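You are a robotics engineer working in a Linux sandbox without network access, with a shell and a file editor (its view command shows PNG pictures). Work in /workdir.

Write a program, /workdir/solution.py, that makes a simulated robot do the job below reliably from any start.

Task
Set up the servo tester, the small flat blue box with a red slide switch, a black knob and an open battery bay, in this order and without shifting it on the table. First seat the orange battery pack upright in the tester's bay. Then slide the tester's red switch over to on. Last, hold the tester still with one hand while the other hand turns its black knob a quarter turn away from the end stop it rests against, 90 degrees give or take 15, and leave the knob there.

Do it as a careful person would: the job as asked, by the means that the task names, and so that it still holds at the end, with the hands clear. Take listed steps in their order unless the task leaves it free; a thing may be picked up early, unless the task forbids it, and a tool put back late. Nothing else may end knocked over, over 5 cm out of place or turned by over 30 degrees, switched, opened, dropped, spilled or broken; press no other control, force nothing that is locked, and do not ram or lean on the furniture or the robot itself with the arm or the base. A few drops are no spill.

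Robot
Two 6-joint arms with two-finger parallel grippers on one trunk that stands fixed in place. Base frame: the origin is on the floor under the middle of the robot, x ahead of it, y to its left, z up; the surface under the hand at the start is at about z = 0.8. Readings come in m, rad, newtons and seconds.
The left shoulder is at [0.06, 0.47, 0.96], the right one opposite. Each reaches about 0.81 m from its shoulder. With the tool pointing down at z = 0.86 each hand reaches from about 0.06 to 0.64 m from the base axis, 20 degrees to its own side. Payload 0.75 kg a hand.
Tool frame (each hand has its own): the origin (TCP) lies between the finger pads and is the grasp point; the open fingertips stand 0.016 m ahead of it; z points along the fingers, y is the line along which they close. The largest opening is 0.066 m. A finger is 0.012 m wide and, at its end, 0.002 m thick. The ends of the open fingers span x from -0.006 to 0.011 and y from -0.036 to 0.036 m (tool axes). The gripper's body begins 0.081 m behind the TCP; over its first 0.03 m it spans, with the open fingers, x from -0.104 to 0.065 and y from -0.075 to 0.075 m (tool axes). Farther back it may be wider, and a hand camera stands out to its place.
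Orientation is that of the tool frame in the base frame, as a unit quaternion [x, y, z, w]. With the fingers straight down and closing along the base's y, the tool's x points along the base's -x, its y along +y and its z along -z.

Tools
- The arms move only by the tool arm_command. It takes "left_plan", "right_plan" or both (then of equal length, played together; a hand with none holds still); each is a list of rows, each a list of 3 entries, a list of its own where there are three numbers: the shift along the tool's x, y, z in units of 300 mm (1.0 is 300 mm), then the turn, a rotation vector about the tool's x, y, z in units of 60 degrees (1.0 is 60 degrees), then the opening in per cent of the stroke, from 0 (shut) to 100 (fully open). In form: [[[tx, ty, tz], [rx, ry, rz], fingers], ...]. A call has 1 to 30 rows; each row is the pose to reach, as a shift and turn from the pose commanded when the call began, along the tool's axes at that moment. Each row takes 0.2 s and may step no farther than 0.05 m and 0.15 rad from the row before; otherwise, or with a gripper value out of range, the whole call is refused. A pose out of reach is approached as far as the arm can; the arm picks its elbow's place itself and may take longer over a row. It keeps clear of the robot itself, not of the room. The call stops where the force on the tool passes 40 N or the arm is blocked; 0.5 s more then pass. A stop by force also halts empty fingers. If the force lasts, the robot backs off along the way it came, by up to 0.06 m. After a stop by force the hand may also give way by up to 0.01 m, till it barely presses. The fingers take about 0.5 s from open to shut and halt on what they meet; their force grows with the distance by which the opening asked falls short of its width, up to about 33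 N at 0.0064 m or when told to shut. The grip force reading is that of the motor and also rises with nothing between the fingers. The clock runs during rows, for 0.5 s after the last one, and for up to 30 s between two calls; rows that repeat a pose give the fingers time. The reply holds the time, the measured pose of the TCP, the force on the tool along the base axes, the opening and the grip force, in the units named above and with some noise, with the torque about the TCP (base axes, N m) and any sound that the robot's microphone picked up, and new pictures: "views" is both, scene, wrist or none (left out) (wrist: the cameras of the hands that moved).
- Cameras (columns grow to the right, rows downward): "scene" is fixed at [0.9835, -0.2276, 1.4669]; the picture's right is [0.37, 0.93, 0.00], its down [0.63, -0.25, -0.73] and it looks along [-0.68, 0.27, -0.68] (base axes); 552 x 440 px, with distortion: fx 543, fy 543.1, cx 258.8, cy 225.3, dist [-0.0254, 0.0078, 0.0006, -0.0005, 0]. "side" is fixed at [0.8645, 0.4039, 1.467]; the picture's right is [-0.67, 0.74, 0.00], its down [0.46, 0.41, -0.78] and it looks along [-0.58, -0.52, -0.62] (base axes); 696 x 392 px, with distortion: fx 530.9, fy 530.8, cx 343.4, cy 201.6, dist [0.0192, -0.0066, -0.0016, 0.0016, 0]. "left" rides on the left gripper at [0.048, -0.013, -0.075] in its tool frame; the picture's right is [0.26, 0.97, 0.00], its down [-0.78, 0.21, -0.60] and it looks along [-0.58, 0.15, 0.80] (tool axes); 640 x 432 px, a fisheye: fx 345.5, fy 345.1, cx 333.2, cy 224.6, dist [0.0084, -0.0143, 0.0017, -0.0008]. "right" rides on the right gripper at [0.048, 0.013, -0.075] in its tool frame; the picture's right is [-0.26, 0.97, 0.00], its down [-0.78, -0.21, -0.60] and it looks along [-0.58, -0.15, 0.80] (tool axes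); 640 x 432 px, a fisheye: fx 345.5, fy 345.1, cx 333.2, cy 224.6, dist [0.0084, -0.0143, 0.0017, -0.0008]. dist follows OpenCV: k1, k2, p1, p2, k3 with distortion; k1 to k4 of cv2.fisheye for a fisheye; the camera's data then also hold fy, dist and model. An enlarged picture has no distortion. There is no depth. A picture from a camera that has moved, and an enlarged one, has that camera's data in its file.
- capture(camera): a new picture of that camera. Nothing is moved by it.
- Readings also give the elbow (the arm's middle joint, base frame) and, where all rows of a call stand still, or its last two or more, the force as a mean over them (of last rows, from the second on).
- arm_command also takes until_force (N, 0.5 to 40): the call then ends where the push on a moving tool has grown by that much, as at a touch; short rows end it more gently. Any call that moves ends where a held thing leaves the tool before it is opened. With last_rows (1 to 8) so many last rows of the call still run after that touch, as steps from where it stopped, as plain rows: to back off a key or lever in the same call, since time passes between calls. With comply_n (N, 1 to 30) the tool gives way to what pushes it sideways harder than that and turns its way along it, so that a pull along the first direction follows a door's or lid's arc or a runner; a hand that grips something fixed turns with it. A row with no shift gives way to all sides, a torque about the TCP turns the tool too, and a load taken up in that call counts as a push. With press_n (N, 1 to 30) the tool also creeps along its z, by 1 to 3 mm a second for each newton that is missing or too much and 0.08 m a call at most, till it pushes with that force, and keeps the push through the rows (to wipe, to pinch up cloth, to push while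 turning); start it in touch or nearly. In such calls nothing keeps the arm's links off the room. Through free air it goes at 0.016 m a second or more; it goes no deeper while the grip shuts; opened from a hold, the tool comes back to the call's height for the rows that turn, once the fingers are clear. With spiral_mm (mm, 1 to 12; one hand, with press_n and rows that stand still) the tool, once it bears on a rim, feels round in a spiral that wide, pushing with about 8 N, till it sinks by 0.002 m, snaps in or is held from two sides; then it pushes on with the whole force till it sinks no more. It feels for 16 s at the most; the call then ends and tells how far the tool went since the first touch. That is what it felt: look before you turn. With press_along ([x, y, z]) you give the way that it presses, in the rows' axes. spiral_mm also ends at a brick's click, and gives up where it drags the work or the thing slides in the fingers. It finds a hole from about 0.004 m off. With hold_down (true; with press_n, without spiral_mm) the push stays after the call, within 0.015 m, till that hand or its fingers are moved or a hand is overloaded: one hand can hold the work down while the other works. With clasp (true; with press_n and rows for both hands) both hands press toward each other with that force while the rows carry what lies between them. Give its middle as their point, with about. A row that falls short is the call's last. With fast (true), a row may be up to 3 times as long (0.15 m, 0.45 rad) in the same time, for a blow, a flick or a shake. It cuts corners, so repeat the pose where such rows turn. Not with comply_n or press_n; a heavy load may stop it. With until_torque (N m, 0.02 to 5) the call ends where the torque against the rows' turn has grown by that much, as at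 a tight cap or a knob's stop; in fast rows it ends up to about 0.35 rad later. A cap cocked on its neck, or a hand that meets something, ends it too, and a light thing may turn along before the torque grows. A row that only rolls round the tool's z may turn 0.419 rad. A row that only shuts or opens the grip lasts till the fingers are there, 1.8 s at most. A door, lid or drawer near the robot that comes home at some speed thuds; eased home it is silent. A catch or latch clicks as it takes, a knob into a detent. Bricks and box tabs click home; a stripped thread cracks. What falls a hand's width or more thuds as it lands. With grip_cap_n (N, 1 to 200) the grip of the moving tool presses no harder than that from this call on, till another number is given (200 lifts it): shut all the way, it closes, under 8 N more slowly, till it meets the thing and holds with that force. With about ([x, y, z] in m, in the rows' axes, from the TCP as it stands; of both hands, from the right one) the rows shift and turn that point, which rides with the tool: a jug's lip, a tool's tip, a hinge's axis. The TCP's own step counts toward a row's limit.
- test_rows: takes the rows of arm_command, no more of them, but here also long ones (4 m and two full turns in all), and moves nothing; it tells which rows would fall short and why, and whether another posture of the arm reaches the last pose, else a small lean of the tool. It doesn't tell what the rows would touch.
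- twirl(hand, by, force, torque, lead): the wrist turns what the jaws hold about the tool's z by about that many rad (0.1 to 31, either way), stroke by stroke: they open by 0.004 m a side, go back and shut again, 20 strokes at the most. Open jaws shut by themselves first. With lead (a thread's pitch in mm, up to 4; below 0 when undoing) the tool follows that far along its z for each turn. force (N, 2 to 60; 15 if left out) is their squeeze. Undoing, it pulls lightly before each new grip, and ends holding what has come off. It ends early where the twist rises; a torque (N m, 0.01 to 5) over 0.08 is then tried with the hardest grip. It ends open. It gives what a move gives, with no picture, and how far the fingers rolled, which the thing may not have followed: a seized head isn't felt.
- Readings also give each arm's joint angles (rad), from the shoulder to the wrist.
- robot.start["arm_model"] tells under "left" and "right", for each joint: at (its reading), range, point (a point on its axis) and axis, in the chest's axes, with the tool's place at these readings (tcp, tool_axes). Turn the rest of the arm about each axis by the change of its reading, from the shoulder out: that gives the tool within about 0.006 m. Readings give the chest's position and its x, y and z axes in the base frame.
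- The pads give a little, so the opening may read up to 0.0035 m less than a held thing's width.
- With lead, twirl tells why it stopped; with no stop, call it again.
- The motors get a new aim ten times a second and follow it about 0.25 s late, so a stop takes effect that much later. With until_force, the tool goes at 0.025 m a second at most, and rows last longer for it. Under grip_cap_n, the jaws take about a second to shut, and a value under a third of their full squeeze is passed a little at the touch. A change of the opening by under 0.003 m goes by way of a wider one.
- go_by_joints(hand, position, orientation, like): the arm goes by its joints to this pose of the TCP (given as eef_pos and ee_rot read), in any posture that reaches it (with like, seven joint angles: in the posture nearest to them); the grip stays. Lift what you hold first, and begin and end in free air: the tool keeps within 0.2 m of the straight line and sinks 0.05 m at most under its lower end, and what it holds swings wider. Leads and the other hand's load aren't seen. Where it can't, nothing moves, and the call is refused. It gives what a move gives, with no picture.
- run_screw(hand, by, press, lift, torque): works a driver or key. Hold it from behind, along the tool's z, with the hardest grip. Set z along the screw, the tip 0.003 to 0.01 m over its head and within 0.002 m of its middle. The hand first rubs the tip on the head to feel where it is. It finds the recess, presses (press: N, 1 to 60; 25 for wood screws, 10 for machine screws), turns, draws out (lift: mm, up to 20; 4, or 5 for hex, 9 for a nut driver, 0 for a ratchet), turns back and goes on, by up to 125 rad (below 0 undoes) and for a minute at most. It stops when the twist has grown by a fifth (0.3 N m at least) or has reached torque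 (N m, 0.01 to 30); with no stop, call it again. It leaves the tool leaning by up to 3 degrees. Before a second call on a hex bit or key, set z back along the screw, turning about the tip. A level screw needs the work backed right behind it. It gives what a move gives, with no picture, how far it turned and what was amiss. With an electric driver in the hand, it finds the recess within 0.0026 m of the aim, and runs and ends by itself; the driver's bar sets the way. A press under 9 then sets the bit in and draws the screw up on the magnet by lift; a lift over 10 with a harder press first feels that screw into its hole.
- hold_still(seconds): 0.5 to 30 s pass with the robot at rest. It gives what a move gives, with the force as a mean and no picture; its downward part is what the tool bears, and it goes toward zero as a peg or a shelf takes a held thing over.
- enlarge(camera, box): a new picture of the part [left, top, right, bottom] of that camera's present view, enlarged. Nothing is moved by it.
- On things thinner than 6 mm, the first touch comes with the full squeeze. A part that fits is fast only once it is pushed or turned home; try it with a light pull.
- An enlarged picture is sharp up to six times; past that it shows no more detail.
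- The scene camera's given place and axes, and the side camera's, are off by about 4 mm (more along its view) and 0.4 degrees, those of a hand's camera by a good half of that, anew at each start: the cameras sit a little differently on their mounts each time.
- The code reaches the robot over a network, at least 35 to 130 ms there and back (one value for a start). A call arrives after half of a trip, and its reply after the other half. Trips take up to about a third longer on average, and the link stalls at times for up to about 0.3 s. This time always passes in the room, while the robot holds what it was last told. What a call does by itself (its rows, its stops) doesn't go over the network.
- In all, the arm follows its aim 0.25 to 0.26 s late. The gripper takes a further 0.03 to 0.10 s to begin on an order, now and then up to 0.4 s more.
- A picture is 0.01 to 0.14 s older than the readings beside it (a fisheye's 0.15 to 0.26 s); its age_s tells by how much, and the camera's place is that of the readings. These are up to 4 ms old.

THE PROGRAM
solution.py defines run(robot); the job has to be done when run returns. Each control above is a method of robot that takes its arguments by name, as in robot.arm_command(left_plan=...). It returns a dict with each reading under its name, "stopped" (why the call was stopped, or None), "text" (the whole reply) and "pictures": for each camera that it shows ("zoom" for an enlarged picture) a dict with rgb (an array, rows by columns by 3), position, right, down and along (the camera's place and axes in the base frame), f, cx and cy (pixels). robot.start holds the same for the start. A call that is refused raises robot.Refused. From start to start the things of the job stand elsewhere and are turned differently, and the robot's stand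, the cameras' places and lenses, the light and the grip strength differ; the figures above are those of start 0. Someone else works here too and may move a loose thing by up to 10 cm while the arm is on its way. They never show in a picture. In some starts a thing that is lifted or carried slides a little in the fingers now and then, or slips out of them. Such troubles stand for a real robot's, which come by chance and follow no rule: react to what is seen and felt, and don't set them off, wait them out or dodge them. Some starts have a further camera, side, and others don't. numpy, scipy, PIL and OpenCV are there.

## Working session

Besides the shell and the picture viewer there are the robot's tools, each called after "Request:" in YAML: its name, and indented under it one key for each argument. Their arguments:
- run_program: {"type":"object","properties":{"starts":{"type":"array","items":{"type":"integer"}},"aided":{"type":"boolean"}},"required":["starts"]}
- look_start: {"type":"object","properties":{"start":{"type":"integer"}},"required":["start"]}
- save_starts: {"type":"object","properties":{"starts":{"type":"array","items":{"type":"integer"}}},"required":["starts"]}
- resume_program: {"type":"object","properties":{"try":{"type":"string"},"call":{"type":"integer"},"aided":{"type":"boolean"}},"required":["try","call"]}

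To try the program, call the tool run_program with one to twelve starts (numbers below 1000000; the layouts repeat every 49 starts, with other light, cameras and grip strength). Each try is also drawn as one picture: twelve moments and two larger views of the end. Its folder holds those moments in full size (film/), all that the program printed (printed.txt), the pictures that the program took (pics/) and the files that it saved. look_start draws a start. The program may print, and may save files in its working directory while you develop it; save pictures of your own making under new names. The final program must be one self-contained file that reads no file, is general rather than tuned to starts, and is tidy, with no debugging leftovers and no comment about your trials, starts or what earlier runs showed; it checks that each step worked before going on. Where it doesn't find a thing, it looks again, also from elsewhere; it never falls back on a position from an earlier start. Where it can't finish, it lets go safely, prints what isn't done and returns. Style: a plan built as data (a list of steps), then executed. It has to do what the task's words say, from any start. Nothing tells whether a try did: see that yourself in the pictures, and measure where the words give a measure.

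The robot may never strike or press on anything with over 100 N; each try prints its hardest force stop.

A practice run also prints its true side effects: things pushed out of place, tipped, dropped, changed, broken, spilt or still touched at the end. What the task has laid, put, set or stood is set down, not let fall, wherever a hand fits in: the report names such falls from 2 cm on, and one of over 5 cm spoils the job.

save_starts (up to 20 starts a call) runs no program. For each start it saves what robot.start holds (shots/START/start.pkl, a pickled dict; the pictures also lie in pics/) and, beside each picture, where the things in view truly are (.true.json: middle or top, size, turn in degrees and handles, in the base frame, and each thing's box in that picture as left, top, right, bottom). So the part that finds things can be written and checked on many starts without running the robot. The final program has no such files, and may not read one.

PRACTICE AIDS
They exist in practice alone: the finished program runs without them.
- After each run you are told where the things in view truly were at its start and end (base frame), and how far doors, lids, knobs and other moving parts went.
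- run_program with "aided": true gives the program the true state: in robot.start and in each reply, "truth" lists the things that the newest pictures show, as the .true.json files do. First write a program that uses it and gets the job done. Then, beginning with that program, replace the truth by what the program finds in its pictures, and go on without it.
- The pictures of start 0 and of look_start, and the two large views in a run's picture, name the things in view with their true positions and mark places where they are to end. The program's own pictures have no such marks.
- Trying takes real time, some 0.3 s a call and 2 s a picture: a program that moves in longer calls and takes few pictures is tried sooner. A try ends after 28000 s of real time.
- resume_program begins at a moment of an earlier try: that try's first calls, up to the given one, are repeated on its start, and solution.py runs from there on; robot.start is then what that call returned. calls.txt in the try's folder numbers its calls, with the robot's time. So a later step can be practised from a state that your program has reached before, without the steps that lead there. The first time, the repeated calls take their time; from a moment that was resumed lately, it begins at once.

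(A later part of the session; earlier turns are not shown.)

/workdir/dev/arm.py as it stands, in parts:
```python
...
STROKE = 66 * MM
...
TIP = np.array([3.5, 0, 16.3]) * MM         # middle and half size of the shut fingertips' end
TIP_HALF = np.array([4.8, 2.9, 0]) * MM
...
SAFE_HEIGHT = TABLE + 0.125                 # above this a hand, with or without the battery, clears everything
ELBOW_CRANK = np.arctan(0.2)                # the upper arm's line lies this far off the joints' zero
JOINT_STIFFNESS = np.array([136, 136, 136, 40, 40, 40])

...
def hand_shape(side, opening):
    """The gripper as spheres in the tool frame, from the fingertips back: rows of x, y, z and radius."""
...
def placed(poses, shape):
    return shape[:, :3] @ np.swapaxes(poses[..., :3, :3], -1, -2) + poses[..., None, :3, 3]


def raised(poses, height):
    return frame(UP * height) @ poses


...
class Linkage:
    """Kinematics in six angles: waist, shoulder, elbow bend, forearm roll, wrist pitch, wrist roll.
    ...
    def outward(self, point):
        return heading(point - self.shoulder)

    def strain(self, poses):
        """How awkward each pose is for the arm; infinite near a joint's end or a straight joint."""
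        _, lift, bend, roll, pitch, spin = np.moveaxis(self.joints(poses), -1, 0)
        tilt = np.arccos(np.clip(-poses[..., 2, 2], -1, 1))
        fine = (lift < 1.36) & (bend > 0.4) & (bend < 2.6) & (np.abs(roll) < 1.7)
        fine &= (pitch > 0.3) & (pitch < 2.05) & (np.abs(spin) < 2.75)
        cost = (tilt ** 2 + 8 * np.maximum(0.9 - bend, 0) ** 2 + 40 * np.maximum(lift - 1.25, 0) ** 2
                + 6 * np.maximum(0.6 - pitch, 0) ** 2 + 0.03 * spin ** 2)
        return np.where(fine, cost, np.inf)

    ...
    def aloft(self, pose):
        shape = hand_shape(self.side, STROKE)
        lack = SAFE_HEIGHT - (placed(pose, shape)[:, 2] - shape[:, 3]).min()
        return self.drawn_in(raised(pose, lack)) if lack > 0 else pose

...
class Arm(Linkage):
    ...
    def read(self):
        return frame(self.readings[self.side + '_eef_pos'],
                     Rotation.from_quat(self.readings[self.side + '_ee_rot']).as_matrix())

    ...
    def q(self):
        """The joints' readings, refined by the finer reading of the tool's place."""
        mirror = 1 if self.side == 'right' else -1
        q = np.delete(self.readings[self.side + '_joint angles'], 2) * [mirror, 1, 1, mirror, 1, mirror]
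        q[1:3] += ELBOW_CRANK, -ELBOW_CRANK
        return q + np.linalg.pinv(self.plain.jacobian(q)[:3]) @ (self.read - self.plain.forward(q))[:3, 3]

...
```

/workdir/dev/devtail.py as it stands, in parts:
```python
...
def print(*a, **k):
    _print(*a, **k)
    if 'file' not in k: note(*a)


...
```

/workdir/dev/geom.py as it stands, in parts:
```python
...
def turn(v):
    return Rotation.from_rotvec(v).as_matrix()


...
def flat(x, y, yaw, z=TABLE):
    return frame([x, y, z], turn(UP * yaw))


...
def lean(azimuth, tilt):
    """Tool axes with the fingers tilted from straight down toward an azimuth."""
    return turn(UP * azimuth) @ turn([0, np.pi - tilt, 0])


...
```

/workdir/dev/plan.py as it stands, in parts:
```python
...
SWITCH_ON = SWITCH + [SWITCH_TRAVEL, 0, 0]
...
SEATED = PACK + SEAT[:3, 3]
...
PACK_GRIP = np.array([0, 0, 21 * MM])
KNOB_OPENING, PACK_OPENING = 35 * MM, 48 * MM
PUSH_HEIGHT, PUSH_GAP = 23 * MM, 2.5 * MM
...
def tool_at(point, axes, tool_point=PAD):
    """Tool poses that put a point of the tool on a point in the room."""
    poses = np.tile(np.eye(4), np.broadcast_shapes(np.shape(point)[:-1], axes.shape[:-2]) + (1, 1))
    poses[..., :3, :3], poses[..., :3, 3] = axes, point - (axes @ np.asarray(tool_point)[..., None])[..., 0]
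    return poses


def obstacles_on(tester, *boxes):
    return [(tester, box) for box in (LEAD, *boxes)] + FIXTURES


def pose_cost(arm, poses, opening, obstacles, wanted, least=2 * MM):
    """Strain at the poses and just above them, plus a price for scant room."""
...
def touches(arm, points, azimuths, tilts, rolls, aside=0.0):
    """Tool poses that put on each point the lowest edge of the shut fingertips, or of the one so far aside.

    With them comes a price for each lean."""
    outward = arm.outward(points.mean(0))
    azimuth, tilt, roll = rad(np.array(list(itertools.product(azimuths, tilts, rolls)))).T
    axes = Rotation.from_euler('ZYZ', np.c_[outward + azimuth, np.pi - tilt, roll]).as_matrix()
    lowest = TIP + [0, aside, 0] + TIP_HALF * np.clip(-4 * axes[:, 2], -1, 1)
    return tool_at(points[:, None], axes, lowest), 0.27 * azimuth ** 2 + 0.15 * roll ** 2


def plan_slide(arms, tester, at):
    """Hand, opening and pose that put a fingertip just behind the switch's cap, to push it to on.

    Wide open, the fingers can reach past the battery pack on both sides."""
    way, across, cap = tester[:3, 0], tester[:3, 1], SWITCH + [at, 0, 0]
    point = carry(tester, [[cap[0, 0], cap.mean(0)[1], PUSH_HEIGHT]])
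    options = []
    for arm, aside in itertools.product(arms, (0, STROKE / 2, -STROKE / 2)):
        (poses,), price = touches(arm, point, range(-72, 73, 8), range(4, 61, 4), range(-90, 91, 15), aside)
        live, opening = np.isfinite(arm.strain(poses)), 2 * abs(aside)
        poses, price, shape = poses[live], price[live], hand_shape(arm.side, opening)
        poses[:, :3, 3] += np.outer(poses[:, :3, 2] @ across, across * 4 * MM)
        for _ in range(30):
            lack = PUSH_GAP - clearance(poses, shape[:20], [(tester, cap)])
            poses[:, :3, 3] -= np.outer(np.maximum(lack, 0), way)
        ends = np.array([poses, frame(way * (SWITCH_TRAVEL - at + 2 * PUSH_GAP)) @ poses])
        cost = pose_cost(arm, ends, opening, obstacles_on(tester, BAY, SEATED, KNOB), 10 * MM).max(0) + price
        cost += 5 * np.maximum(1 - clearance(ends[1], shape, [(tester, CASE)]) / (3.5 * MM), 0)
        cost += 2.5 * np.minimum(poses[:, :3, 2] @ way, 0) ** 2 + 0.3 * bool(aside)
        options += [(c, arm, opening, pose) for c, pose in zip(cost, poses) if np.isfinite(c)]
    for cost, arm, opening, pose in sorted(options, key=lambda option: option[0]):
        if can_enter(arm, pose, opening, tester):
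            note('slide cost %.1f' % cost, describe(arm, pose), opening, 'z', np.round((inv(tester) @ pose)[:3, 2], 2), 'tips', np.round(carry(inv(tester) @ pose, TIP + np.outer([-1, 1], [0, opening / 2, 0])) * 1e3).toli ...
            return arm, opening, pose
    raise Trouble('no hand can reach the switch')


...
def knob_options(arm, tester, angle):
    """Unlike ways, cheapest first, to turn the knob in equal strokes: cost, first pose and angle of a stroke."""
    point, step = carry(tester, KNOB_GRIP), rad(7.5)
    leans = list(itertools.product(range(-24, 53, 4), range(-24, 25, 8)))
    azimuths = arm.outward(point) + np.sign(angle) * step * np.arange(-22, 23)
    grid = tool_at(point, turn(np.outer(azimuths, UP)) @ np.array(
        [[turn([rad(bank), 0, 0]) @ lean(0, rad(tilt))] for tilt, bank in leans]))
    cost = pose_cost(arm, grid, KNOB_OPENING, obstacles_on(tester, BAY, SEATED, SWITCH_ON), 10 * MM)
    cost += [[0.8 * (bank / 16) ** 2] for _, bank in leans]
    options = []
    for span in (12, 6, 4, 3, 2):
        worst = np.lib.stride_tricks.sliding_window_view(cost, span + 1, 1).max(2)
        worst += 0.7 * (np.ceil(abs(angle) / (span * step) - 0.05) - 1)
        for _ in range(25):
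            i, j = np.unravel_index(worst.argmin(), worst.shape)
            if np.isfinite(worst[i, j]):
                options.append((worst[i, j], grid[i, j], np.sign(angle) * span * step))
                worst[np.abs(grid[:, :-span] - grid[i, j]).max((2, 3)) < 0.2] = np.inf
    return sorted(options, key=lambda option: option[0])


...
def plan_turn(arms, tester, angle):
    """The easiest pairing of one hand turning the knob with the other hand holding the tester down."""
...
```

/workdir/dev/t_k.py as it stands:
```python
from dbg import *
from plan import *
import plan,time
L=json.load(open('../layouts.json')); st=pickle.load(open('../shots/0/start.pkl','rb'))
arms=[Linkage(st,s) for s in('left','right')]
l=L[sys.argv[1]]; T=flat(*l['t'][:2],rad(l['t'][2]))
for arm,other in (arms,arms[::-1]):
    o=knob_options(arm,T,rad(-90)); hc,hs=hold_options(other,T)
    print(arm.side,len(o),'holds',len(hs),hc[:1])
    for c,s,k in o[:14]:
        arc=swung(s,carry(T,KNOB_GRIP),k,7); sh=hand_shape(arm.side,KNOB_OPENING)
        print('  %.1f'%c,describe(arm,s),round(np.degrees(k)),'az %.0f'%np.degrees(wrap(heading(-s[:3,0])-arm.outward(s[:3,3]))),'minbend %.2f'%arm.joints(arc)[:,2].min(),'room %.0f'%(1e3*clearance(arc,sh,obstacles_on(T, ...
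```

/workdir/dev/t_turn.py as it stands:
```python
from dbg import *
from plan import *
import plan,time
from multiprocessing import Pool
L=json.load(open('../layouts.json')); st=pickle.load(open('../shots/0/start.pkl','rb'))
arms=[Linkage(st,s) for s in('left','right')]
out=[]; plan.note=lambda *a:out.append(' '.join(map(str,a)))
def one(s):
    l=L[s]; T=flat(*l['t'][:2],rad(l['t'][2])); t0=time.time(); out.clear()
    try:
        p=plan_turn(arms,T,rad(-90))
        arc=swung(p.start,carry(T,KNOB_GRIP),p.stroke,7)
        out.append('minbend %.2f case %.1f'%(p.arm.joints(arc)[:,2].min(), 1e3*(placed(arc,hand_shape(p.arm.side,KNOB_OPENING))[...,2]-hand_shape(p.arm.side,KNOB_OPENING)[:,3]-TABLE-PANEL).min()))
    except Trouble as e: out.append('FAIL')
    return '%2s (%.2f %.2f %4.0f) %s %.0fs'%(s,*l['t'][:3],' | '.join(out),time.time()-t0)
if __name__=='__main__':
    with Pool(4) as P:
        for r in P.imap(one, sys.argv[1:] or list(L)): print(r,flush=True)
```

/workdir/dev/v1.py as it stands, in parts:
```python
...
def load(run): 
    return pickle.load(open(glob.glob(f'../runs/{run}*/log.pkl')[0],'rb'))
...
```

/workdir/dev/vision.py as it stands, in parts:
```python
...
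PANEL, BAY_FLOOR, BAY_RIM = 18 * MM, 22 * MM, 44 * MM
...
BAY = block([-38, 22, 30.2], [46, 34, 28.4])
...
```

```bash
cd /workdir/dev
python3 - <<'E'
import re
s=open('plan.py').read()
old=s[s.index("    leans = list(itertools.product(range(-24, 53"):s.index("    options = []\n    for span")]
new='''    leans = list(itertools.product(range(-48, 61, 4), range(-16, 17, 8)))
    azimuths = arm.outward(point) + np.sign(angle) * step * np.arange(-24, 25)
    grid = tool_at(point, turn(np.outer(azimuths, UP)) @ np.array(
        [[turn([rad(bank), 0, 0]) @ lean(0, rad(tilt))] for tilt, bank in leans]))
    shape = hand_shape(arm.side, KNOB_OPENING)
    grid[..., 2, 3] += np.maximum(TABLE + PANEL + 2.5 * MM - lowest(grid, shape[:20]), 0)
    cost = pose_cost(arm, grid, KNOB_OPENING, obstacles_on(tester, BAY, SEATED, SWITCH_ON), 10 * MM)
    cost += [[0.8 * (bank / 16) ** 2] for _, bank in leans]
'''
s=s.replace(old,new)
s=s.replace("KNOB_OPENING, PACK_OPENING = 35 * MM","KNOB_OPENING, PACK_OPENING = 34 * MM")
s=s.replace("    lowest = TIP + [0, aside, 0] + TIP_HALF * np.clip(-4 * axes[:, 2], -1, 1)\n    return tool_at(points[:, None], axes, lowest)","    edge = TIP + [0, aside, 0] + TIP_HALF * np.clip(-4 * axes[:, 2], -1, 1)\n    return tool_at(points[:, None], axes, edge)")
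open('plan.py','w').write(s)
s=open('arm.py').read()
s=s.replace('''def raised(poses''','''def lowest(poses, shape):
    return (placed(poses, shape)[..., 2] - shape[:, 3]).min(-1)


def raised(poses''')
s=s.replace('''        shape = hand_shape(self.side, STROKE)
        lack = SAFE_HEIGHT - (placed(pose, shape)[:, 2] - shape[:, 3]).min()
''','''        lack = SAFE_HEIGHT - lowest(pose, hand_shape(self.side, STROKE))
''')
s=s.replace("np.abs(spin) < 2.75","np.abs(spin) < 2.85")
s=s.replace('''        cost = (tilt ** 2 + 8 * np.maximum(0.9 - bend, 0) ** 2 + 40 * np.maximum(lift - 1.25, 0) ** 2
                + 6 * np.maximum(0.6 - pitch, 0) ** 2 + 0.03 * spin ** 2)''','''        cost = (tilt ** 2 + 8 * np.maximum(0.9 - bend, 0) ** 2 + 150 * np.maximum(0.58 - bend, 0) ** 2
                + 40 * np.maximum(lift - 1.25, 0) ** 2 + 6 * np.maximum(0.6 - pitch, 0) ** 2 + 0.03 * spin ** 2)''')
s=s.replace("[136, 136, 136, 40, 40, 40]","[136, 136, 136, 28, 40, 40]")
open('arm.py','w').write(s)
E
python3 t_k.py 28;python3 t_k.py 0; sed -i 's/Pool(4)/Pool(2)/' t_turn.py; OMP_NUM_THREADS=1 python3 t_turn.py | awk '$7>3 || $8>3 || /FAIL/'
```

```text
left 0 holds 4520 [0.41]
right 5 holds 744 [1.77]
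  5.5 r tilt32 bank-16 bend0.86 lift1.05 -22 az 8 minbend 0.57 room 3 enter True
  6.3 r tilt29 bank-16 bend0.74 lift1.10 -15 az 7 minbend 0.55 room 5 enter True
  6.9 r tilt22 bank 16 bend0.65 lift1.13 -15 az -27 minbend 0.65 room 2 enter True
  7.0 r tilt20 bank-16 bend0.57 lift1.17 -15 az 154 minbend 0.57 room 2 enter False
  8.6 r tilt20 bank  0 bend0.60 lift1.16 -15 az -15 minbend 0.51 room 2 enter True
left 0 holds 4312 [0.49]
right 19 holds 249 [1.93]
  3.8 r tilt56 bank  0 bend0.62 lift1.28 -22 az 38 minbend 0.62 room 9 enter True
  4.4 r tilt46 bank 16 bend0.64 lift1.22 -22 az -120 minbend 0.64 room 6 enter True
  4.5 r tilt49 bank -8 bend0.54 lift1.29 -22 az -158 minbend 0.54 room 9 enter True
  4.6 r tilt49 bank  8 bend0.51 lift1.31 -30 az -126 minbend 0.51 room 3 enter True
  4.6 r tilt46 bank 16 bend0.57 lift1.25 -22 az 0 minbend 0.57 room 7 enter True
  4.7 r tilt61 bank 16 bend0.65 lift1.29 -22 az 5 minbend 0.65 room 13 enter True
  4.7 r tilt52 bank  0 bend0.71 lift1.22 -15 az 30 minbend 0.71 room 9 enter True
  4.8 r tilt48 bank  0 bend0.67 lift1.23 -15 az -150 minbend 0.67 room 8 enter True
  4.9 r tilt50 bank-16 bend0.67 lift1.22 -22 az 62 minbend 0.67 room 5 enter True
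  5.5 r tilt50 bank 16 bend0.69 lift1.21 -15 az -2 minbend 0.69 room 11 enter True
  5.5 r tilt50 bank-16 bend0.50 lift1.30 -30 az 70 minbend 0.50 room 5 enter True
  5.6 r tilt50 bank-16 bend0.73 lift1.20 -15 az 178 minbend 0.73 room 10 enter True
  5.6 r tilt50 bank-16 bend0.67 lift1.22 -15 az 62 minbend 0.67 room 10 enter True
  5.6 r tilt46 bank 16 bend0.64 lift1.22 -15 az -120 minbend 0.64 room 6 enter True
 0 (0.59 -0.04   14) turn cost 5.8 r tilt56 bank  0 bend0.62 lift1.28 -22 hold l tilt54 bank-53 bend0.67 lift1.26 [44. 38. 23.] | minbend 0.62 case 3.0 0s
 1 (0.49 0.00  119) turn cost 2.0 l tilt37 bank -8 bend1.18 lift0.91 -90 hold r tilt40 bank 24 bend0.84 lift1.10 [-55. -35.  24.] | minbend 0.72 case 2.5 1s
 2 (0.51 -0.14   95) turn cost 3.2 r tilt 8 bank  0 bend0.69 lift1.10 -45 hold l tilt60 bank 34 bend0.95 lift1.15 [56. 37. 25.] | minbend 0.69 case 3.5 1s
 3 (0.46 -0.08 -127) turn cost 1.4 r tilt12 bank  0 bend1.26 lift0.79 -90 hold l tilt54 bank-16 bend1.14 lift1.02 [-55. -23.  25.] | minbend 0.95 case 3.3 2s
 4 (0.45 -0.01   99) turn cost 1.7 l tilt18 bank -8 bend0.77 lift1.06 -90 hold r tilt48 bank 15 bend1.33 lift0.89 [-54. -25.  25.] | minbend 0.77 case 2.5 1s
 5 (0.47 0.01    8) turn cost 2.3 r tilt36 bank  0 bend0.71 lift1.15 -45 hold l tilt30 bank-19 bend1.01 lift0.97 [43. 34. 23.] | minbend 0.71 case 2.8 1s
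 6 (0.41 0.03  -87) turn cost 1.1 r tilt24 bank  0 bend0.97 lift0.97 -90 hold l tilt40 bank-24 bend1.68 lift0.66 [-54. -17.  24.] | minbend 0.97 case 2.9 4s
 7 (0.47 -0.10 -102) turn cost 1.2 r tilt12 bank  0 bend1.23 lift0.81 -90 hold l tilt48 bank-29 bend1.05 lift1.03 [-55. -23.  25.] | minbend 1.23 case 3.3 1s
 8 (0.38 -0.05  -68) turn cost 1.3 r tilt18 bank  8 bend1.21 lift0.83 -90 hold l tilt30 bank 10 bend1.38 lift0.78 [-54. -26.  23.] | minbend 1.21 case 2.5 3s
 9 (0.48 -0.10  -75) turn cost 1.2 r tilt 9 bank  8 bend0.99 lift0.94 -90 hold l tilt40 bank-24 bend1.07 lift0.98 [-54. -16.  24.] | minbend 0.99 case 2.5 2s
10 (0.55 -0.10    7) turn cost 5.2 r tilt36 bank  0 bend0.69 lift1.17 -45 hold l tilt48 bank-47 bend0.91 lift1.06 [-56.  37.  49.] | minbend 0.69 case 2.6 0s
11 (0.57 -0.14  160) turn cost 4.9 r tilt16 bank 16 bend0.85 lift1.02 -45 hold l tilt60 bank 34 bend0.67 lift1.28 [ 57. -36.  25.] | minbend 0.85 case 2.5 2s
12 (0.40 0.09 -167) turn cost 1.6 l tilt24 bank  0 bend1.66 lift0.60 -90 hold r tilt48 bank 29 bend1.32 lift0.89 [40. 36. 25.] | minbend 1.43 case 2.9 2s
13 (0.56 -0.16  148) turn cost 4.7 r tilt 9 bank  8 bend0.69 lift1.09 -45 hold l tilt60 bank  0 bend0.74 lift1.25 [ 56. -38.  25.] | minbend 0.69 case 2.5 1s
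14 (0.55 0.03  -65) turn cost 2.1 r tilt40 bank  0 bend0.83 lift1.10 -45 hold l tilt40 bank-13 bend1.28 lift0.87 [-54. -26.  24.] | minbend 0.83 case 2.8 2s
15 (0.53 -0.08  138) turn cost 3.2 l tilt40 bank  0 bend0.75 lift1.14 -45 hold r tilt48 bank 47 bend0.76 lift1.18 [-58. -28.  23.] | minbend 0.75 case 2.8 1s
16 (0.43 -0.09  -77) turn cost 1.2 r tilt24 bank  0 bend1.21 lift0.85 -90 hold l tilt40 bank 24 bend1.16 lift0.93 [-54. -19.  24.] | minbend 1.21 case 2.9 2s
17 (0.54 -0.17    0) turn cost 4.4 r tilt11 bank  8 bend0.79 lift1.05 -90 hold l tilt60 bank 59 bend0.74 lift1.21 [-59.  34.  50.] | minbend 0.79 case 2.5 0s
18 (0.54 0.02  -22) turn cost 3.3 r tilt40 bank  0 bend0.80 lift1.12 -45 hold l tilt54 bank-53 bend0.70 lift1.24 [61. 39. 23.] | minbend 0.80 case 2.8 1s
19 (0.48 0.02  121) turn cost 1.7 l tilt32 bank  0 bend1.27 lift0.85 -90 hold r tilt40 bank 39 bend0.85 lift1.10 [-57. -28.  23.] | minbend 0.83 case 2.8 1s
20 (0.55 -0.15  -96) turn cost 1.7 r tilt12 bank  0 bend1.11 lift0.88 -90 hold l tilt54 bank-16 bend0.72 lift1.22 [-55. -31.  25.] | minbend 1.01 case 3.3 0s
21 (0.55 0.00  -63) turn cost 2.0 r tilt32 bank  0 bend0.83 lift1.08 -45 hold l tilt40 bank-13 bend1.19 lift0.92 [-54. -26.  24.] | minbend 0.83 case 2.8 1s
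22 (0.48 0.08  -34) turn cost 2.6 r tilt40 bank  0 bend0.79 lift1.13 -45 hold l tilt40 bank-24 bend0.80 lift1.12 [61. 36. 24.] | minbend 0.79 case 2.8 2s
23 (0.61 0.06 -121) turn cost 3.2 l tilt36 bank  0 bend0.77 lift1.12 -45 hold r tilt54 bank 53 bend0.79 lift1.19 [56. 41. 23.] | minbend 0.77 case 2.8 1s
24 (0.54 -0.05 -133) turn cost 1.7 r tilt32 bank  0 bend1.06 lift0.95 -90 hold l tilt48 bank  0 bend0.85 lift1.13 [-56. -36.  24.] | minbend 0.90 case 2.8 1s
25 (0.41 -0.12  -72) turn cost 1.2 r tilt20 bank  0 bend1.52 lift0.67 -90 hold l tilt40 bank 24 bend1.15 lift0.94 [-54. -27.  24.] | minbend 1.52 case 3.0 2s
26 (0.50 0.05    1) turn cost 2.9 r tilt44 bank  0 bend0.58 lift1.24 -45 hold l tilt30 bank-10 bend0.92 lift1.02 [51. 35. 23.] | minbend 0.58 case 2.8 1s
27 (0.46 -0.13 -139) turn cost 1.5 r tilt 8 bank  0 bend1.35 lift0.74 -90 hold l tilt54 bank-16 bend0.87 lift1.15 [-55. -30.  25.] | minbend 1.16 case 3.5 2s
28 (0.56 -0.14   65) turn cost 8.8 r tilt22 bank 16 bend0.65 lift1.13 -15 hold l tilt54 bank-31 bend0.68 lift1.24 [57. 36. 25.] | minbend 0.65 case 2.5 0s
29 (0.52 -0.16  178) turn cost 3.7 r tilt 4 bank  0 bend0.86 lift1.01 -45 hold l tilt54 bank-31 bend0.83 lift1.17 [ 55. -38.  25.] | minbend 0.86 case 3.6 2s
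30 (0.42 -0.08  -86) turn cost 1.2 r tilt16 bank  0 bend1.42 lift0.72 -90 hold l tilt48 bank-29 bend1.33 lift0.89 [-54. -17.  25.] | minbend 1.42 case 3.1 2s
31 (0.53 0.09  -29) turn cost 3.4 r tilt48 bank  0 bend0.60 lift1.26 -45 hold l tilt40 bank-24 bend0.84 lift1.10 [62. 37. 24.] | minbend 0.60 case 2.9 1s
32 (0.56 -0.01   98) turn cost 3.0 l tilt45 bank -8 bend0.98 lift1.04 -45 hold r tilt40 bank 24 bend0.82 lift1.11 [-55. -35.  24.] | minbend 0.67 case 2.5 0s
33 (0.41 -0.03  -77) turn cost 1.3 r tilt24 bank  0 bend1.09 lift0.91 -90 hold l tilt40 bank-24 bend1.54 lift0.74 [-54. -25.  24.] | minbend 1.09 case 2.9 3s
34 (0.44 0.01   -3) turn cost 2.1 r tilt29 bank  8 bend0.78 lift1.09 -45 hold l tilt30 bank-10 bend1.09 lift0.93 [52. 35. 23.] | minbend 0.78 case 2.5 2s
35 (0.47 -0.13   82) turn cost 2.1 r tilt 4 bank  0 bend0.77 lift1.05 -90 hold l tilt54 bank 31 bend1.09 lift1.04 [56. 36. 25.] | minbend 0.75 case 3.7 1s
36 (0.50 -0.09  -11) turn cost 1.9 r tilt11 bank  8 bend0.67 lift1.10 -90 hold l tilt48 bank 29 bend0.89 lift1.11 [-55. -27.  25.] | minbend 0.67 case 2.5 0s
37 (0.57 -0.03   -9) turn cost 4.4 r tilt40 bank  0 bend0.75 lift1.15 -30 hold l tilt60 bank -0 bend0.97 lift1.14 [-56. -18.  25.] | minbend 0.75 case 2.8 1s
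38 (0.41 -0.14 -143) turn cost 1.5 r tilt 8 bank  0 bend1.57 lift0.61 -90 hold l tilt54 bank-16 bend0.95 lift1.11 [-55. -30.  25.] | minbend 1.40 case 3.5 2s
39 (0.45 -0.20 -174) turn cost 3.7 r tilt 4 bank  0 bend1.36 lift0.73 -45 hold l tilt54 bank 31 bend0.85 lift1.16 [ 57. -36.  25.] | minbend 1.36 case 3.6 2s
```

```bash
cd /workdir/dev; cat > t_rand.py <<'E'
from dbg import *
from plan import *
import plan,time
from multiprocessing import Pool
L=json.load(open('../layouts.json')); st=pickle.load(open('../shots/0/start.pkl','rb'))
arms=[Linkage(st,s) for s in('left','right')]
out=[]; plan.note=lambda *a:out.append(' '.join(map(str,a)))
P0=np.array([l['t'][:2] for l in L.values()])
def one(i):
    rng=np.random.default_rng(i); x,y=P0[i%40]+rng.normal(0,0.012,2); yaw=rng.uniform(-180,180)
    T=flat(x,y,rad(yaw)); res=[]
    for f in (lambda:plan_turn(arms,T,rad(-90)),lambda:plan_slide(arms,T,0)):
        out.clear()
        try: f(); res.append(out[0])
        except Trouble as e: res.append('FAIL cost 99')
    return (x,y,yaw,res)
if __name__=='__main__':
    with Pool(2) as P: R=P.map(one,range(int(sys.argv[1])))
    c=np.array([[float(r.split()[2]) for r in q[3]] for q in R])
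    for k in (0,1):
        print([(t,round((c[:,k]>t).mean(),3)) for t in (3,4,5,6,8,50)])
        for i in np.argsort(-c[:,k])[:22 if k==0 else 6]: print('(%.2f %.2f %4.0f)'%R[i][:3],R[i][3][k][:130])
E
time OMP_NUM_THREADS=1 python3 t_rand.py 240; python3 - <<'E'
import json,numpy as np
L=json.load(open('/workdir/layouts.json'))
a=np.array([l['t'][:3] for l in L.values()]); print(np.sort(a[:,2]).round())
E
```

```text
[(3, np.float64(0.267)), (4, np.float64(0.15)), (5, np.float64(0.1)), (6, np.float64(0.058)), (8, np.float64(0.033)), (50, np.float64(0.021))]
(0.58 -0.20  112) FAIL cost 99
(0.59 -0.13   62) FAIL cost 99
(0.60 -0.14 -138) FAIL cost 99
(0.59 0.08    2) FAIL cost 99
(0.55 -0.19   33) FAIL cost 99
(0.57 -0.15   86) turn cost 8.5 r tilt20 bank  0 bend0.69 lift1.11 -15 hold l tilt60 bank-34 bend0.84 lift1.20 [57. 36. 25.]
(0.57 -0.02   37) turn cost 8.4 r tilt61 bank 16 bend0.52 lift1.35 -15 hold l tilt40 bank -0 bend0.84 lift1.10 [49. 35. 24.]
(0.58 -0.15  121) turn cost 8.2 r tilt18 bank  8 bend0.68 lift1.11 -15 hold l tilt60 bank-34 bend0.63 lift1.30 [56. 37. 25.]
(0.62 0.06   68) turn cost 7.2 l tilt39 bank-16 bend0.62 lift1.20 -22 hold r tilt54 bank  0 bend0.69 lift1.24 [-55. -18.  24.]
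(0.55 -0.17   21) turn cost 7.0 r tilt21 bank  8 bend0.66 lift1.13 -45 hold l tilt60 bank 59 bend0.52 lift1.32 [-60.  34.  50.]
(0.56 0.03   16) turn cost 6.4 r tilt52 bank  8 bend0.56 lift1.29 -15 hold l tilt40 bank-24 bend0.92 lift1.06 [52. 35. 24.]
(0.61 0.05   63) turn cost 6.3 l tilt39 bank-16 bend0.65 lift1.18 -30 hold r tilt48 bank  0 bend0.78 lift1.16 [-55. -18.  24.]
(0.57 -0.14   15) turn cost 6.2 r tilt44 bank  0 bend0.78 lift1.16 -30 hold l tilt60 bank 59 bend0.69 lift1.23 [-60.  34.  50.]
(0.57 -0.00   18) turn cost 6.2 r tilt56 bank  0 bend0.65 lift1.27 -15 hold l tilt48 bank  0 bend0.89 lift1.11 [50. 36. 24.]
(0.55 -0.16   19) turn cost 6.0 r tilt40 bank  0 bend0.69 lift1.18 -45 hold l tilt60 bank 59 bend0.60 lift1.27 [-60.  34.  50.]
(0.55 -0.14   96) turn cost 6.0 r tilt16 bank  0 bend0.63 lift1.13 -45 hold l tilt60 bank  0 bend0.78 lift1.23 [57. 37. 25.]
(0.57 -0.13  115) turn cost 5.9 r tilt22 bank 16 bend0.82 lift1.05 -30 hold l tilt60 bank -0 bend0.65 lift1.29 [ 56. -39.  25.]
(0.57 -0.12   37) turn cost 5.8 r tilt25 bank-16 bend0.77 lift1.08 -30 hold l tilt60 bank 17 bend0.65 lift1.29 [34. 36. 25.]
(0.58 -0.11    7) turn cost 5.6 r tilt44 bank  0 bend0.62 lift1.23 -45 hold l tilt48 bank-47 bend0.77 lift1.13 [-56.  37.  49.]
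(0.57 -0.13   12) turn cost 5.6 r tilt44 bank  0 bend0.60 lift1.23 -45 hold l tilt54 bank 53 bend0.76 lift1.16 [-59.  34.  50.]
(0.53 -0.13   75) turn cost 5.6 r tilt14 bank  8 bend0.60 lift1.15 -22 hold l tilt60 bank 34 bend0.83 lift1.20 [49. 36. 25.]
(0.58 -0.17  -15) turn cost 5.5 r tilt32 bank  0 bend0.84 lift1.07 -45 hold l tilt60 bank-59 bend0.62 lift1.27 [-56.  37.  50.]
[(3, np.float64(0.017)), (4, np.float64(0.017)), (5, np.float64(0.017)), (6, np.float64(0.017)), (8, np.float64(0.012)), (50, np.float64(0.012))]
(0.58 -0.06  159) FAIL cost 99
(0.60 -0.05 -167) FAIL cost 99
(0.59 -0.05 -169) FAIL cost 99
(0.55 0.00  145) slide cost 6.7 l tilt56 bank-36 bend0.46 lift1.36 0 z [-0.77  0.31 -0.56] tips [[-80.0, -23.0, 28.0], [-80.0, -23.0, 28.0]] room 1
(0.59 -0.05 -165) slide cost 3.0 l tilt60 bank-13 bend0.55 lift1.32 0.066 z [-0.17  0.85 -0.5 ] tips [[2.0, 3.0, 42.0], [-59.0, -18.0, 28.0]] room 8
(0.54 -0.04  137) slide cost 3.0 r tilt32 bank  8 bend0.69 lift1.15 0.066 z [-0.4  -0.35 -0.85] tips [[-99.0, 29.0, 17.0], [-68.0, -28.0, 26.0]] roo
[-174. -167. -143. -139. -133. -127. -121. -102.  -96.  -87.  -86.  -77.
  -77.  -75.  -72.  -68.  -65.  -63.  -34.  -29.  -22.  -11.   -9.   -3.
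    0.    1.    7.    8.   14.   65.   82.   95.   98.   99.  119.  121.
  138.  148.  160.  178.]
real	3m33.296s
user	6m32.516s
sys	0m23.800s
```

```bash
cd /workdir; awk '/== seat/{f=1} /== slide/{f=0} f' runs/014_start13/notes.txt | cut -c1-190 | grep -v -E "^ +[0-9.]+ [lr] n ?[0-9] "
```

```text
== seat the battery pack in the bay
spots [[0.36, -0.12], [0.36, -0.06], [0.36, 0.0], [0.36, 0.06], [0.36, 0.12], [0.42, -0.12], [0.42, -0.06], [0.42, 0.0], [0.42, 0.06], [0.42, 0.12], [0.48, 0.0], [0.48, 0.06], [0.48, 0.12]] 
carry cost 2.5 l tilt 0 bank -0 bend1.08 lift0.83 > l tilt 0 bank  0 bend1.06 lift0.84 width 0.022 [0.36 0.06]
    15.2 l n11 way -+-++- miss [ 0 -1 -1  0  1 -4] mm [-0.   0.   0.6] terms [[0, 2], [24, 18], [5, 7], [0, 2], [7, 3], [-2, 2]]
sight left ['0.65', '0.66'] [65 78] [ 0.1  5.2  2.4  2.9  0.3 -0.4] surprise 3 sd [6.2 6.4 1.5] pack [-2.0 2.7 -0.0 | -0.0 -0.0 1.4]
sight left ['0.52', '0.52'] [51 78] [-1.7 -2.4  0.   0.1  0.1  0. ] surprise 0 sd [2.8 2.7 0.9] pack [0.3 0.6 -0.0 | -0.0 -0.0 -0.9]
sight left ['0.66', '0.66'] [65 78] [ 0.  -0.4 -1.2  0.   0.2 -0.2] surprise 1 sd [2.1 2.1 0.5] pack [0.5 0.6 0.0 | -0.0 -0.0 1.8]
gripped 0.0211 0.022 [-0.4 -0.9 0.7 | -0.0 0.0 1.9]
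   TEXT ['stopped in row 12 (left hand): the held thing left the tool; the commanded pose is now the measured one']
   !! left stopped in row 12 (left hand): the held thing left the tool; the commanded pose is now the measured one []
    27.6 l n26 way -++0-- miss [389 -53 -80  -2 138  25] mm [128.7 146.3  50.1] terms [[0, 2], [25, 18], [3, 8], [0, 2], [6, 4], [0, 2]]
While trying to seat the battery pack in the bay: the battery pack has slipped out of the fingers.
   TRUTH ry pack ([0.491, 0.204, 0.836], 169.0, 0);  switch 0.0;  tester ([0.563, -0.159, 0.822], 148.0, 0); er knob -70.0
== recover
    33.4 l n14 way ---0+- miss [ 3  7 -3 -2 -1  0] mm [ 1.6  0.2 -2.5] terms [[0, 2], [27, 19], [1, 7], [0, 2], [5, 4], [0, 2]]
    37.2 l n13 way +-+0-+ miss [ 0  1  0  0 -3  2] mm [ 0.5 -0.2 -0.4] terms [[0, 2], [28, 19], [1, 7], [0, 2], [3, 4], [2, 2]]
tester in scene 0.76 [561.6 -159.7 800.0 | 0.0 0.0 148.3]
tester in side 0.71 [560.4 -159.1 800.0 | -0.0 0.0 148.4]
inspect [[281, 349], [262, 352]] [0.0 -0.0 -0.0 | 0.0 0.0 0.0]
seated? [[0, 48], [0, 48]] [-0.0 0.0 0.0 | 0.0 0.0 0.0]
controls 0.0 [160.3 160.4]
pack in scene 0.52 [431.9 207.0 817.0 | 1.4 90.0 -1.4]
   TRUTH ry pack ([0.434, 0.207, 0.817], -92.0, 90);  switch 0.0;  tester ([0.563, -0.159, 0.822], 148.0, 0); er knob -70.0
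== seat the battery pack in the bay
spots [[0.36, -0.12], [0.36, -0.06], [0.36, 0.0], [0.36, 0.06], [0.36, 0.12], [0.42, -0.12], [0.42, -0.06], [0.42, 0.0], [0.42, 0.06], [0.42, 0.12], [0.48, 0.0], [0.48, 0.06], [0.48, 0.12]] 
carry cost 3.7 l tilt 0 bank  0 bend1.49 lift0.69 > l tilt 0 bank  0 bend1.19 lift0.85 width 0.022 [0.42 0.12]
    45.6 l n15 way -+++-- miss [-1 -2 -1  2  0 -1] mm [ 0.3 -0.2  1.4] terms [[0, 2], [27, 19], [0, 7], [2, 2], [4, 4], [2, 2]]
sight left ['0.60', '0.60'] [52 67] [ 1.7  3.6  2.2  0.3 -0.3 -0.1] surprise 0 sd [6.2 6.4 0.8] pack [-0.0 -1.6 0.1 | 0.4 0.0 0.0]
sight left ['0.00', '0.00'] [ 0 78] [0. 0. 0. 0. 0. 0.] surprise 0 sd [6.4 6.4 1. ] pack [0.0 0.0 0.0 | 0.0 0.0 -0.0]
While trying to seat the battery pack in the bay: the battery pack is not where it was.
   TRUTH ry pack ([0.463, 0.137, 0.817], -89.0, 90);  switch 0.0;  tester ([0.563, -0.159, 0.822], 148.0, 0); er knob -70.0
== recover
    54.1 l n16 way -+-0+- miss [ 1  1 -1  1  3  1] mm [-0.1  0.7 -0.2] terms [[0, 2], [25, 19], [3, 7], [-2, 2], [2, 4], [2, 2]]
    57.4 l n10 way +-++-+ miss [ 2  2  0  0  0 -2] mm [ 0.5  0.3 -0.5] terms [[1, 2], [27, 20], [3, 7], [-2, 2], [2, 4], [0, 2]]
tester in scene 0.76 [561.2 -159.4 800.0 | 0.0 0.0 148.4]
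tester in side 0.71 [560.8 -159.2 800.0 | -0.0 0.0 148.4]
inspect [[281, 349], [262, 352]] [0.0 -0.0 -0.0 | -0.0 0.0 -0.0]
seated? [[0, 48], [0, 48]] [0.0 0.0 0.0 | 0.0 0.0 -0.0]
controls 0.0 [160.3 160.4]
pack in scene 0.58 [460.4 136.9 817.0 | -126.3 2.1 126.3]
pack in scene 0.03 [223.8 212.5 817.0 | -61.7 73.8 61.7]
   TRUTH ry pack ([0.463, 0.137, 0.817], -89.0, 90);  switch 0.0;  tester ([0.563, -0.159, 0.822], 148.0, 0); er knob -70.0
== seat the battery pack in the bay
spots [[0.36, -0.12], [0.36, -0.06], [0.36, 0.0], [0.36, 0.06], [0.36, 0.12], [0.42, -0.12], [0.42, -0.06], [0.42, 0.0], [0.42, 0.06], [0.42, 0.12], [0.48, 0.0], [0.48, 0.06], [0.48, 0.12]] 
carry cost 3.7 l tilt48 bank -0 bend1.72 lift0.73 > l tilt42 bank  0 bend0.97 lift0.99 width 0.022 [ 0.36 -0.12]
    73.1 l n40 way -+++-- miss [-2 -4  2 -1  0 -3] mm [-0.8 -0.1  1.2] terms [[0, 2], [24, 20], [4, 7], [-2, 2], [2, 4], [-2, 2]]
sight left ['0.00', '0.71'] [70 78] [ 5.  -2.7 14.   2.8 -1.5  0.1] surprise 5 sd [4.7 4.2 2. ] pack [0.0 -22.8 -3.8 | -2.7 -0.0 -0.0]
    76.6 l n10 way ++-+-- miss [-2 -4  5 -2 -1 -1] mm [-1.6  0.1  0.5] terms [[-1, 2], [22, 20], [7, 7], [-4, 2], [1, 4], [-3, 2]]
sight left ['0.38', '0.36'] [32 69] [-3.1  2.6  0.4 -0.3  0.1  0.2] surprise 1 sd [2.6 2.7 1.8] pack [0.0 1.8 -1.2 | 0.7 -0.0 0.0]
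sight left ['0.60', '0.60'] [54 70] [-0.4  1.4 -2.3 -0.1 -0.2 -0.3] surprise 2 sd [2.  2.1 1.1] pack [-0.0 1.2 -0.8 | -1.5 -0.0 -0.0]
sight left ['0.49', '0.49'] [44 70] [ 0.4  0.1 -0.7 -0.1  0.  -0. ] surprise 1 sd [1.7 1.8 1. ] pack [-0.0 0.0 0.6 | -0.0 0.0 -0.0]
gripped 0.0211 0.022 [1.8 -0.7 1.5 | 0.1 0.2 -0.8]
   109.2 l n53 way -+++-- miss [  0  19  -4  -8   3 -10] mm [ -1.1   1.  -11.8] terms [[-1, 3], [20, 20], [3, 8], [-6, 3], [4, 4], [4, 3]]
track [[46, 53]] tester [[18, 96]] [2.3 -5.3 4.6 | -3.2 -1.8 -0.6] sd [2.4 1.8 1.4 1.4 2.2 1.4] view [-1.4 -5.3  4.  -1.5  1.2 -1.3]
track [[46, 53]] tester [[12, 77]] [0.3 -0.3 0.5 | 0.0 -0.2 -0.2] sd [2.3 1.7 1.3 1.4 2.2 1.3] view [-0.  -0.3  0.4 -0.1 -0.1 -0.1]
off [-1.0 0.8 -1.7 | 0.1 -0.2 -0.0] [ -0.8   0.9 -37.7]
lowered [-0.7 0.6 -1.4 | -0.0 -0.1 -0.0] [0.2 0.7 1.5]
   press left lead [-0. 24. 15. -6. 11. -0.] e [  0. -18. -10.   6.  -7. -10.] [2.8, -5.9, 13.3]
pressed [0.1 1.8 2.9 | -0.2 -0.1 0.6]
   124.9 l n16 way +-+--+ miss [ 3 -2  0 -9  1  9] mm [0.7 0.6 0.9] terms [[0, 3], [22, 20], [5, 8], [-10, 3], [3, 4], [8, 3]]
   129.9 l n16 way +-+-++ miss [  0   4  -3  10   2 -12] mm [ 1.3  1.5 -0.1] terms [[0, 3], [24, 20], [3, 8], [-1, 3], [5, 4], [-3, 3]]
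inspect [[282, 349], [261, 352]] [0.0 -0.0 -0.0 | 0.0 0.0 0.0]
seated? [[0, 48], [0, 48]] [0.0 0.0 0.0 | 0.0 -0.0 -0.0]
controls 0.0 [160.2 160.5]
pack in scene 0.65 [349.5 -124.1 836.0 | 0.0 -0.0 132.5]
   TRUTH ry pack ([0.352, -0.124, 0.836], -45.0, 0);  switch 0.0;  tester ([0.563, -0.159, 0.822], 148.0, 0); er knob -70.0
== seat the battery pack in the bay
carry cost 0.4 r tilt18 bank  0 bend1.69 lift0.49 > r tilt18 bank -0 bend0.87 lift0.92 width 0.03400000000000001 seat
   135.8 r n16 way ++++-- miss [-1  7 -7  0  6  0] mm [ 0.5 -0.2 -1.7] terms [[0, 2], [32, 19], [-2, 8], [0, 2], [7, 3], [-1, 2]]
sight right ['0.66', '0.66'] [211 301] [-2.8  1.4 -1.4 -1.1 -0.7 -1.6] surprise 3 sd [0.7 0.7 0.5] pack [-0.0 0.0 -0.0 | -0.0 -0.0 -0.0]
   140.3 r n15 way +-+--+ miss [ 1  1  2  5 -3 -4] mm [-1.1  0.6 -1. ] terms [[0, 2], [32, 20], [0, 8], [4, 3], [5, 3], [-5, 3]]
sight right ['0.66', '0.66'] [65 78] [ 0.   0.3  1.3 -0.2 -0.4  0. ] surprise 2 sd [1.1 1.5 0.6] pack [0.3 -1.0 -0.0 | 0.0 -0.0 2.2]
sight right ['0.65', '0.65'] [64 78] [-0.5 -0.3  0.4  0.   0.1  0.1] surprise 0 sd [1.2 1.3 0.4] pack [-0.5 0.2 -0.0 | 0.0 -0.0 0.5]
sight right ['0.66', '0.67'] [66 78] [-0.   0.4 -0.4  0.  -0.   0. ] surprise 1 sd [1.1 1.1 0.3] pack [0.0 -0.1 0.0 | 0.0 -0.0 -0.2]
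gripped 0.033 0.03400000000000001 [0.7 -0.4 0.1 | 0.0 -0.1 -0.3]
   156.6 r n24 way -+-+-- miss [ 1  2 -2 -5  0 10] mm [ 0.3  0.  -1. ] terms [[-1, 2], [32, 20], [0, 8], [-1, 3], [4, 3], [2, 3]]
track [[46, 69], [49, 66], [48, 65]] tester [[97, 160], [225, 283], [181, 263]] [-0.3 0.2 0.4 | 0.7 0.1 0.4] sd [0.2 0.2 0.3 0.3 0.3 0.7] view [-0.   0.3  0.2 -0.2 -0.  -0.1]
track [[40, 69], [41, 66], [50, 64]] tester [[95, 150], [227, 291], [234, 316]] [-0.4 -0.3 -0.6 | 0.0 0.1 -0.4] sd [0.2 0.2 0.2 0.3 0.3 0.7] view [ 0.3 -0.  -0.2  0.1  0.1  0. ]
off [0.2 -0.2 -0.3 | 0.1 -0.0 -0.3] [  0.2  -0.1 -36.3]
lowered [0.5 1.1 0.8 | -0.2 0.0 0.2] [-1.1  0.4 -1. ]
lowered [-0.6 0.2 -0.5 | -0.0 0.1 0.0] [0.1 0.4 0.7]
   press right lead [-0. 22. 13. -5.  6. -0.] e [ -0.  -3. -18.   1.   3.   1.] [8.0, 2.7, 15.3]
pressed [0.0 -0.4 1.7 | 0.2 -0.0 0.0]
   177.1 r n17 way --+++- miss [ 1 -1 -1  2 -3 -2] mm [0.3 1.1 0.8] terms [[0, 2], [33, 20], [-2, 8], [0, 3], [5, 4], [-2, 3]]
   180.3 r n10 way --+-++ miss [ 1  9 -1 -2 -4  3] mm [ 1.5  0.5 -2.1] terms [[0, 2], [37, 21], [-3, 8], [-1, 3], [2, 4], [1, 2]]
inspect [[265, 333], [250, 340]] [-0.0 -0.0 -0.0 | -0.0 -0.0 0.0]
seated? [[44, 48], [44, 48]] [0.3 0.2 -0.3 | -0.5 -0.0 0.4]
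controls 0.0 [160.4 160.7]
   TRUTH ry pack ([0.583, -0.198, 0.858], -31.0, 0);  switch 0.0;  tester ([0.563, -0.159, 0.822], 148.0, 0); er knob -70.0; contact 0.002
```

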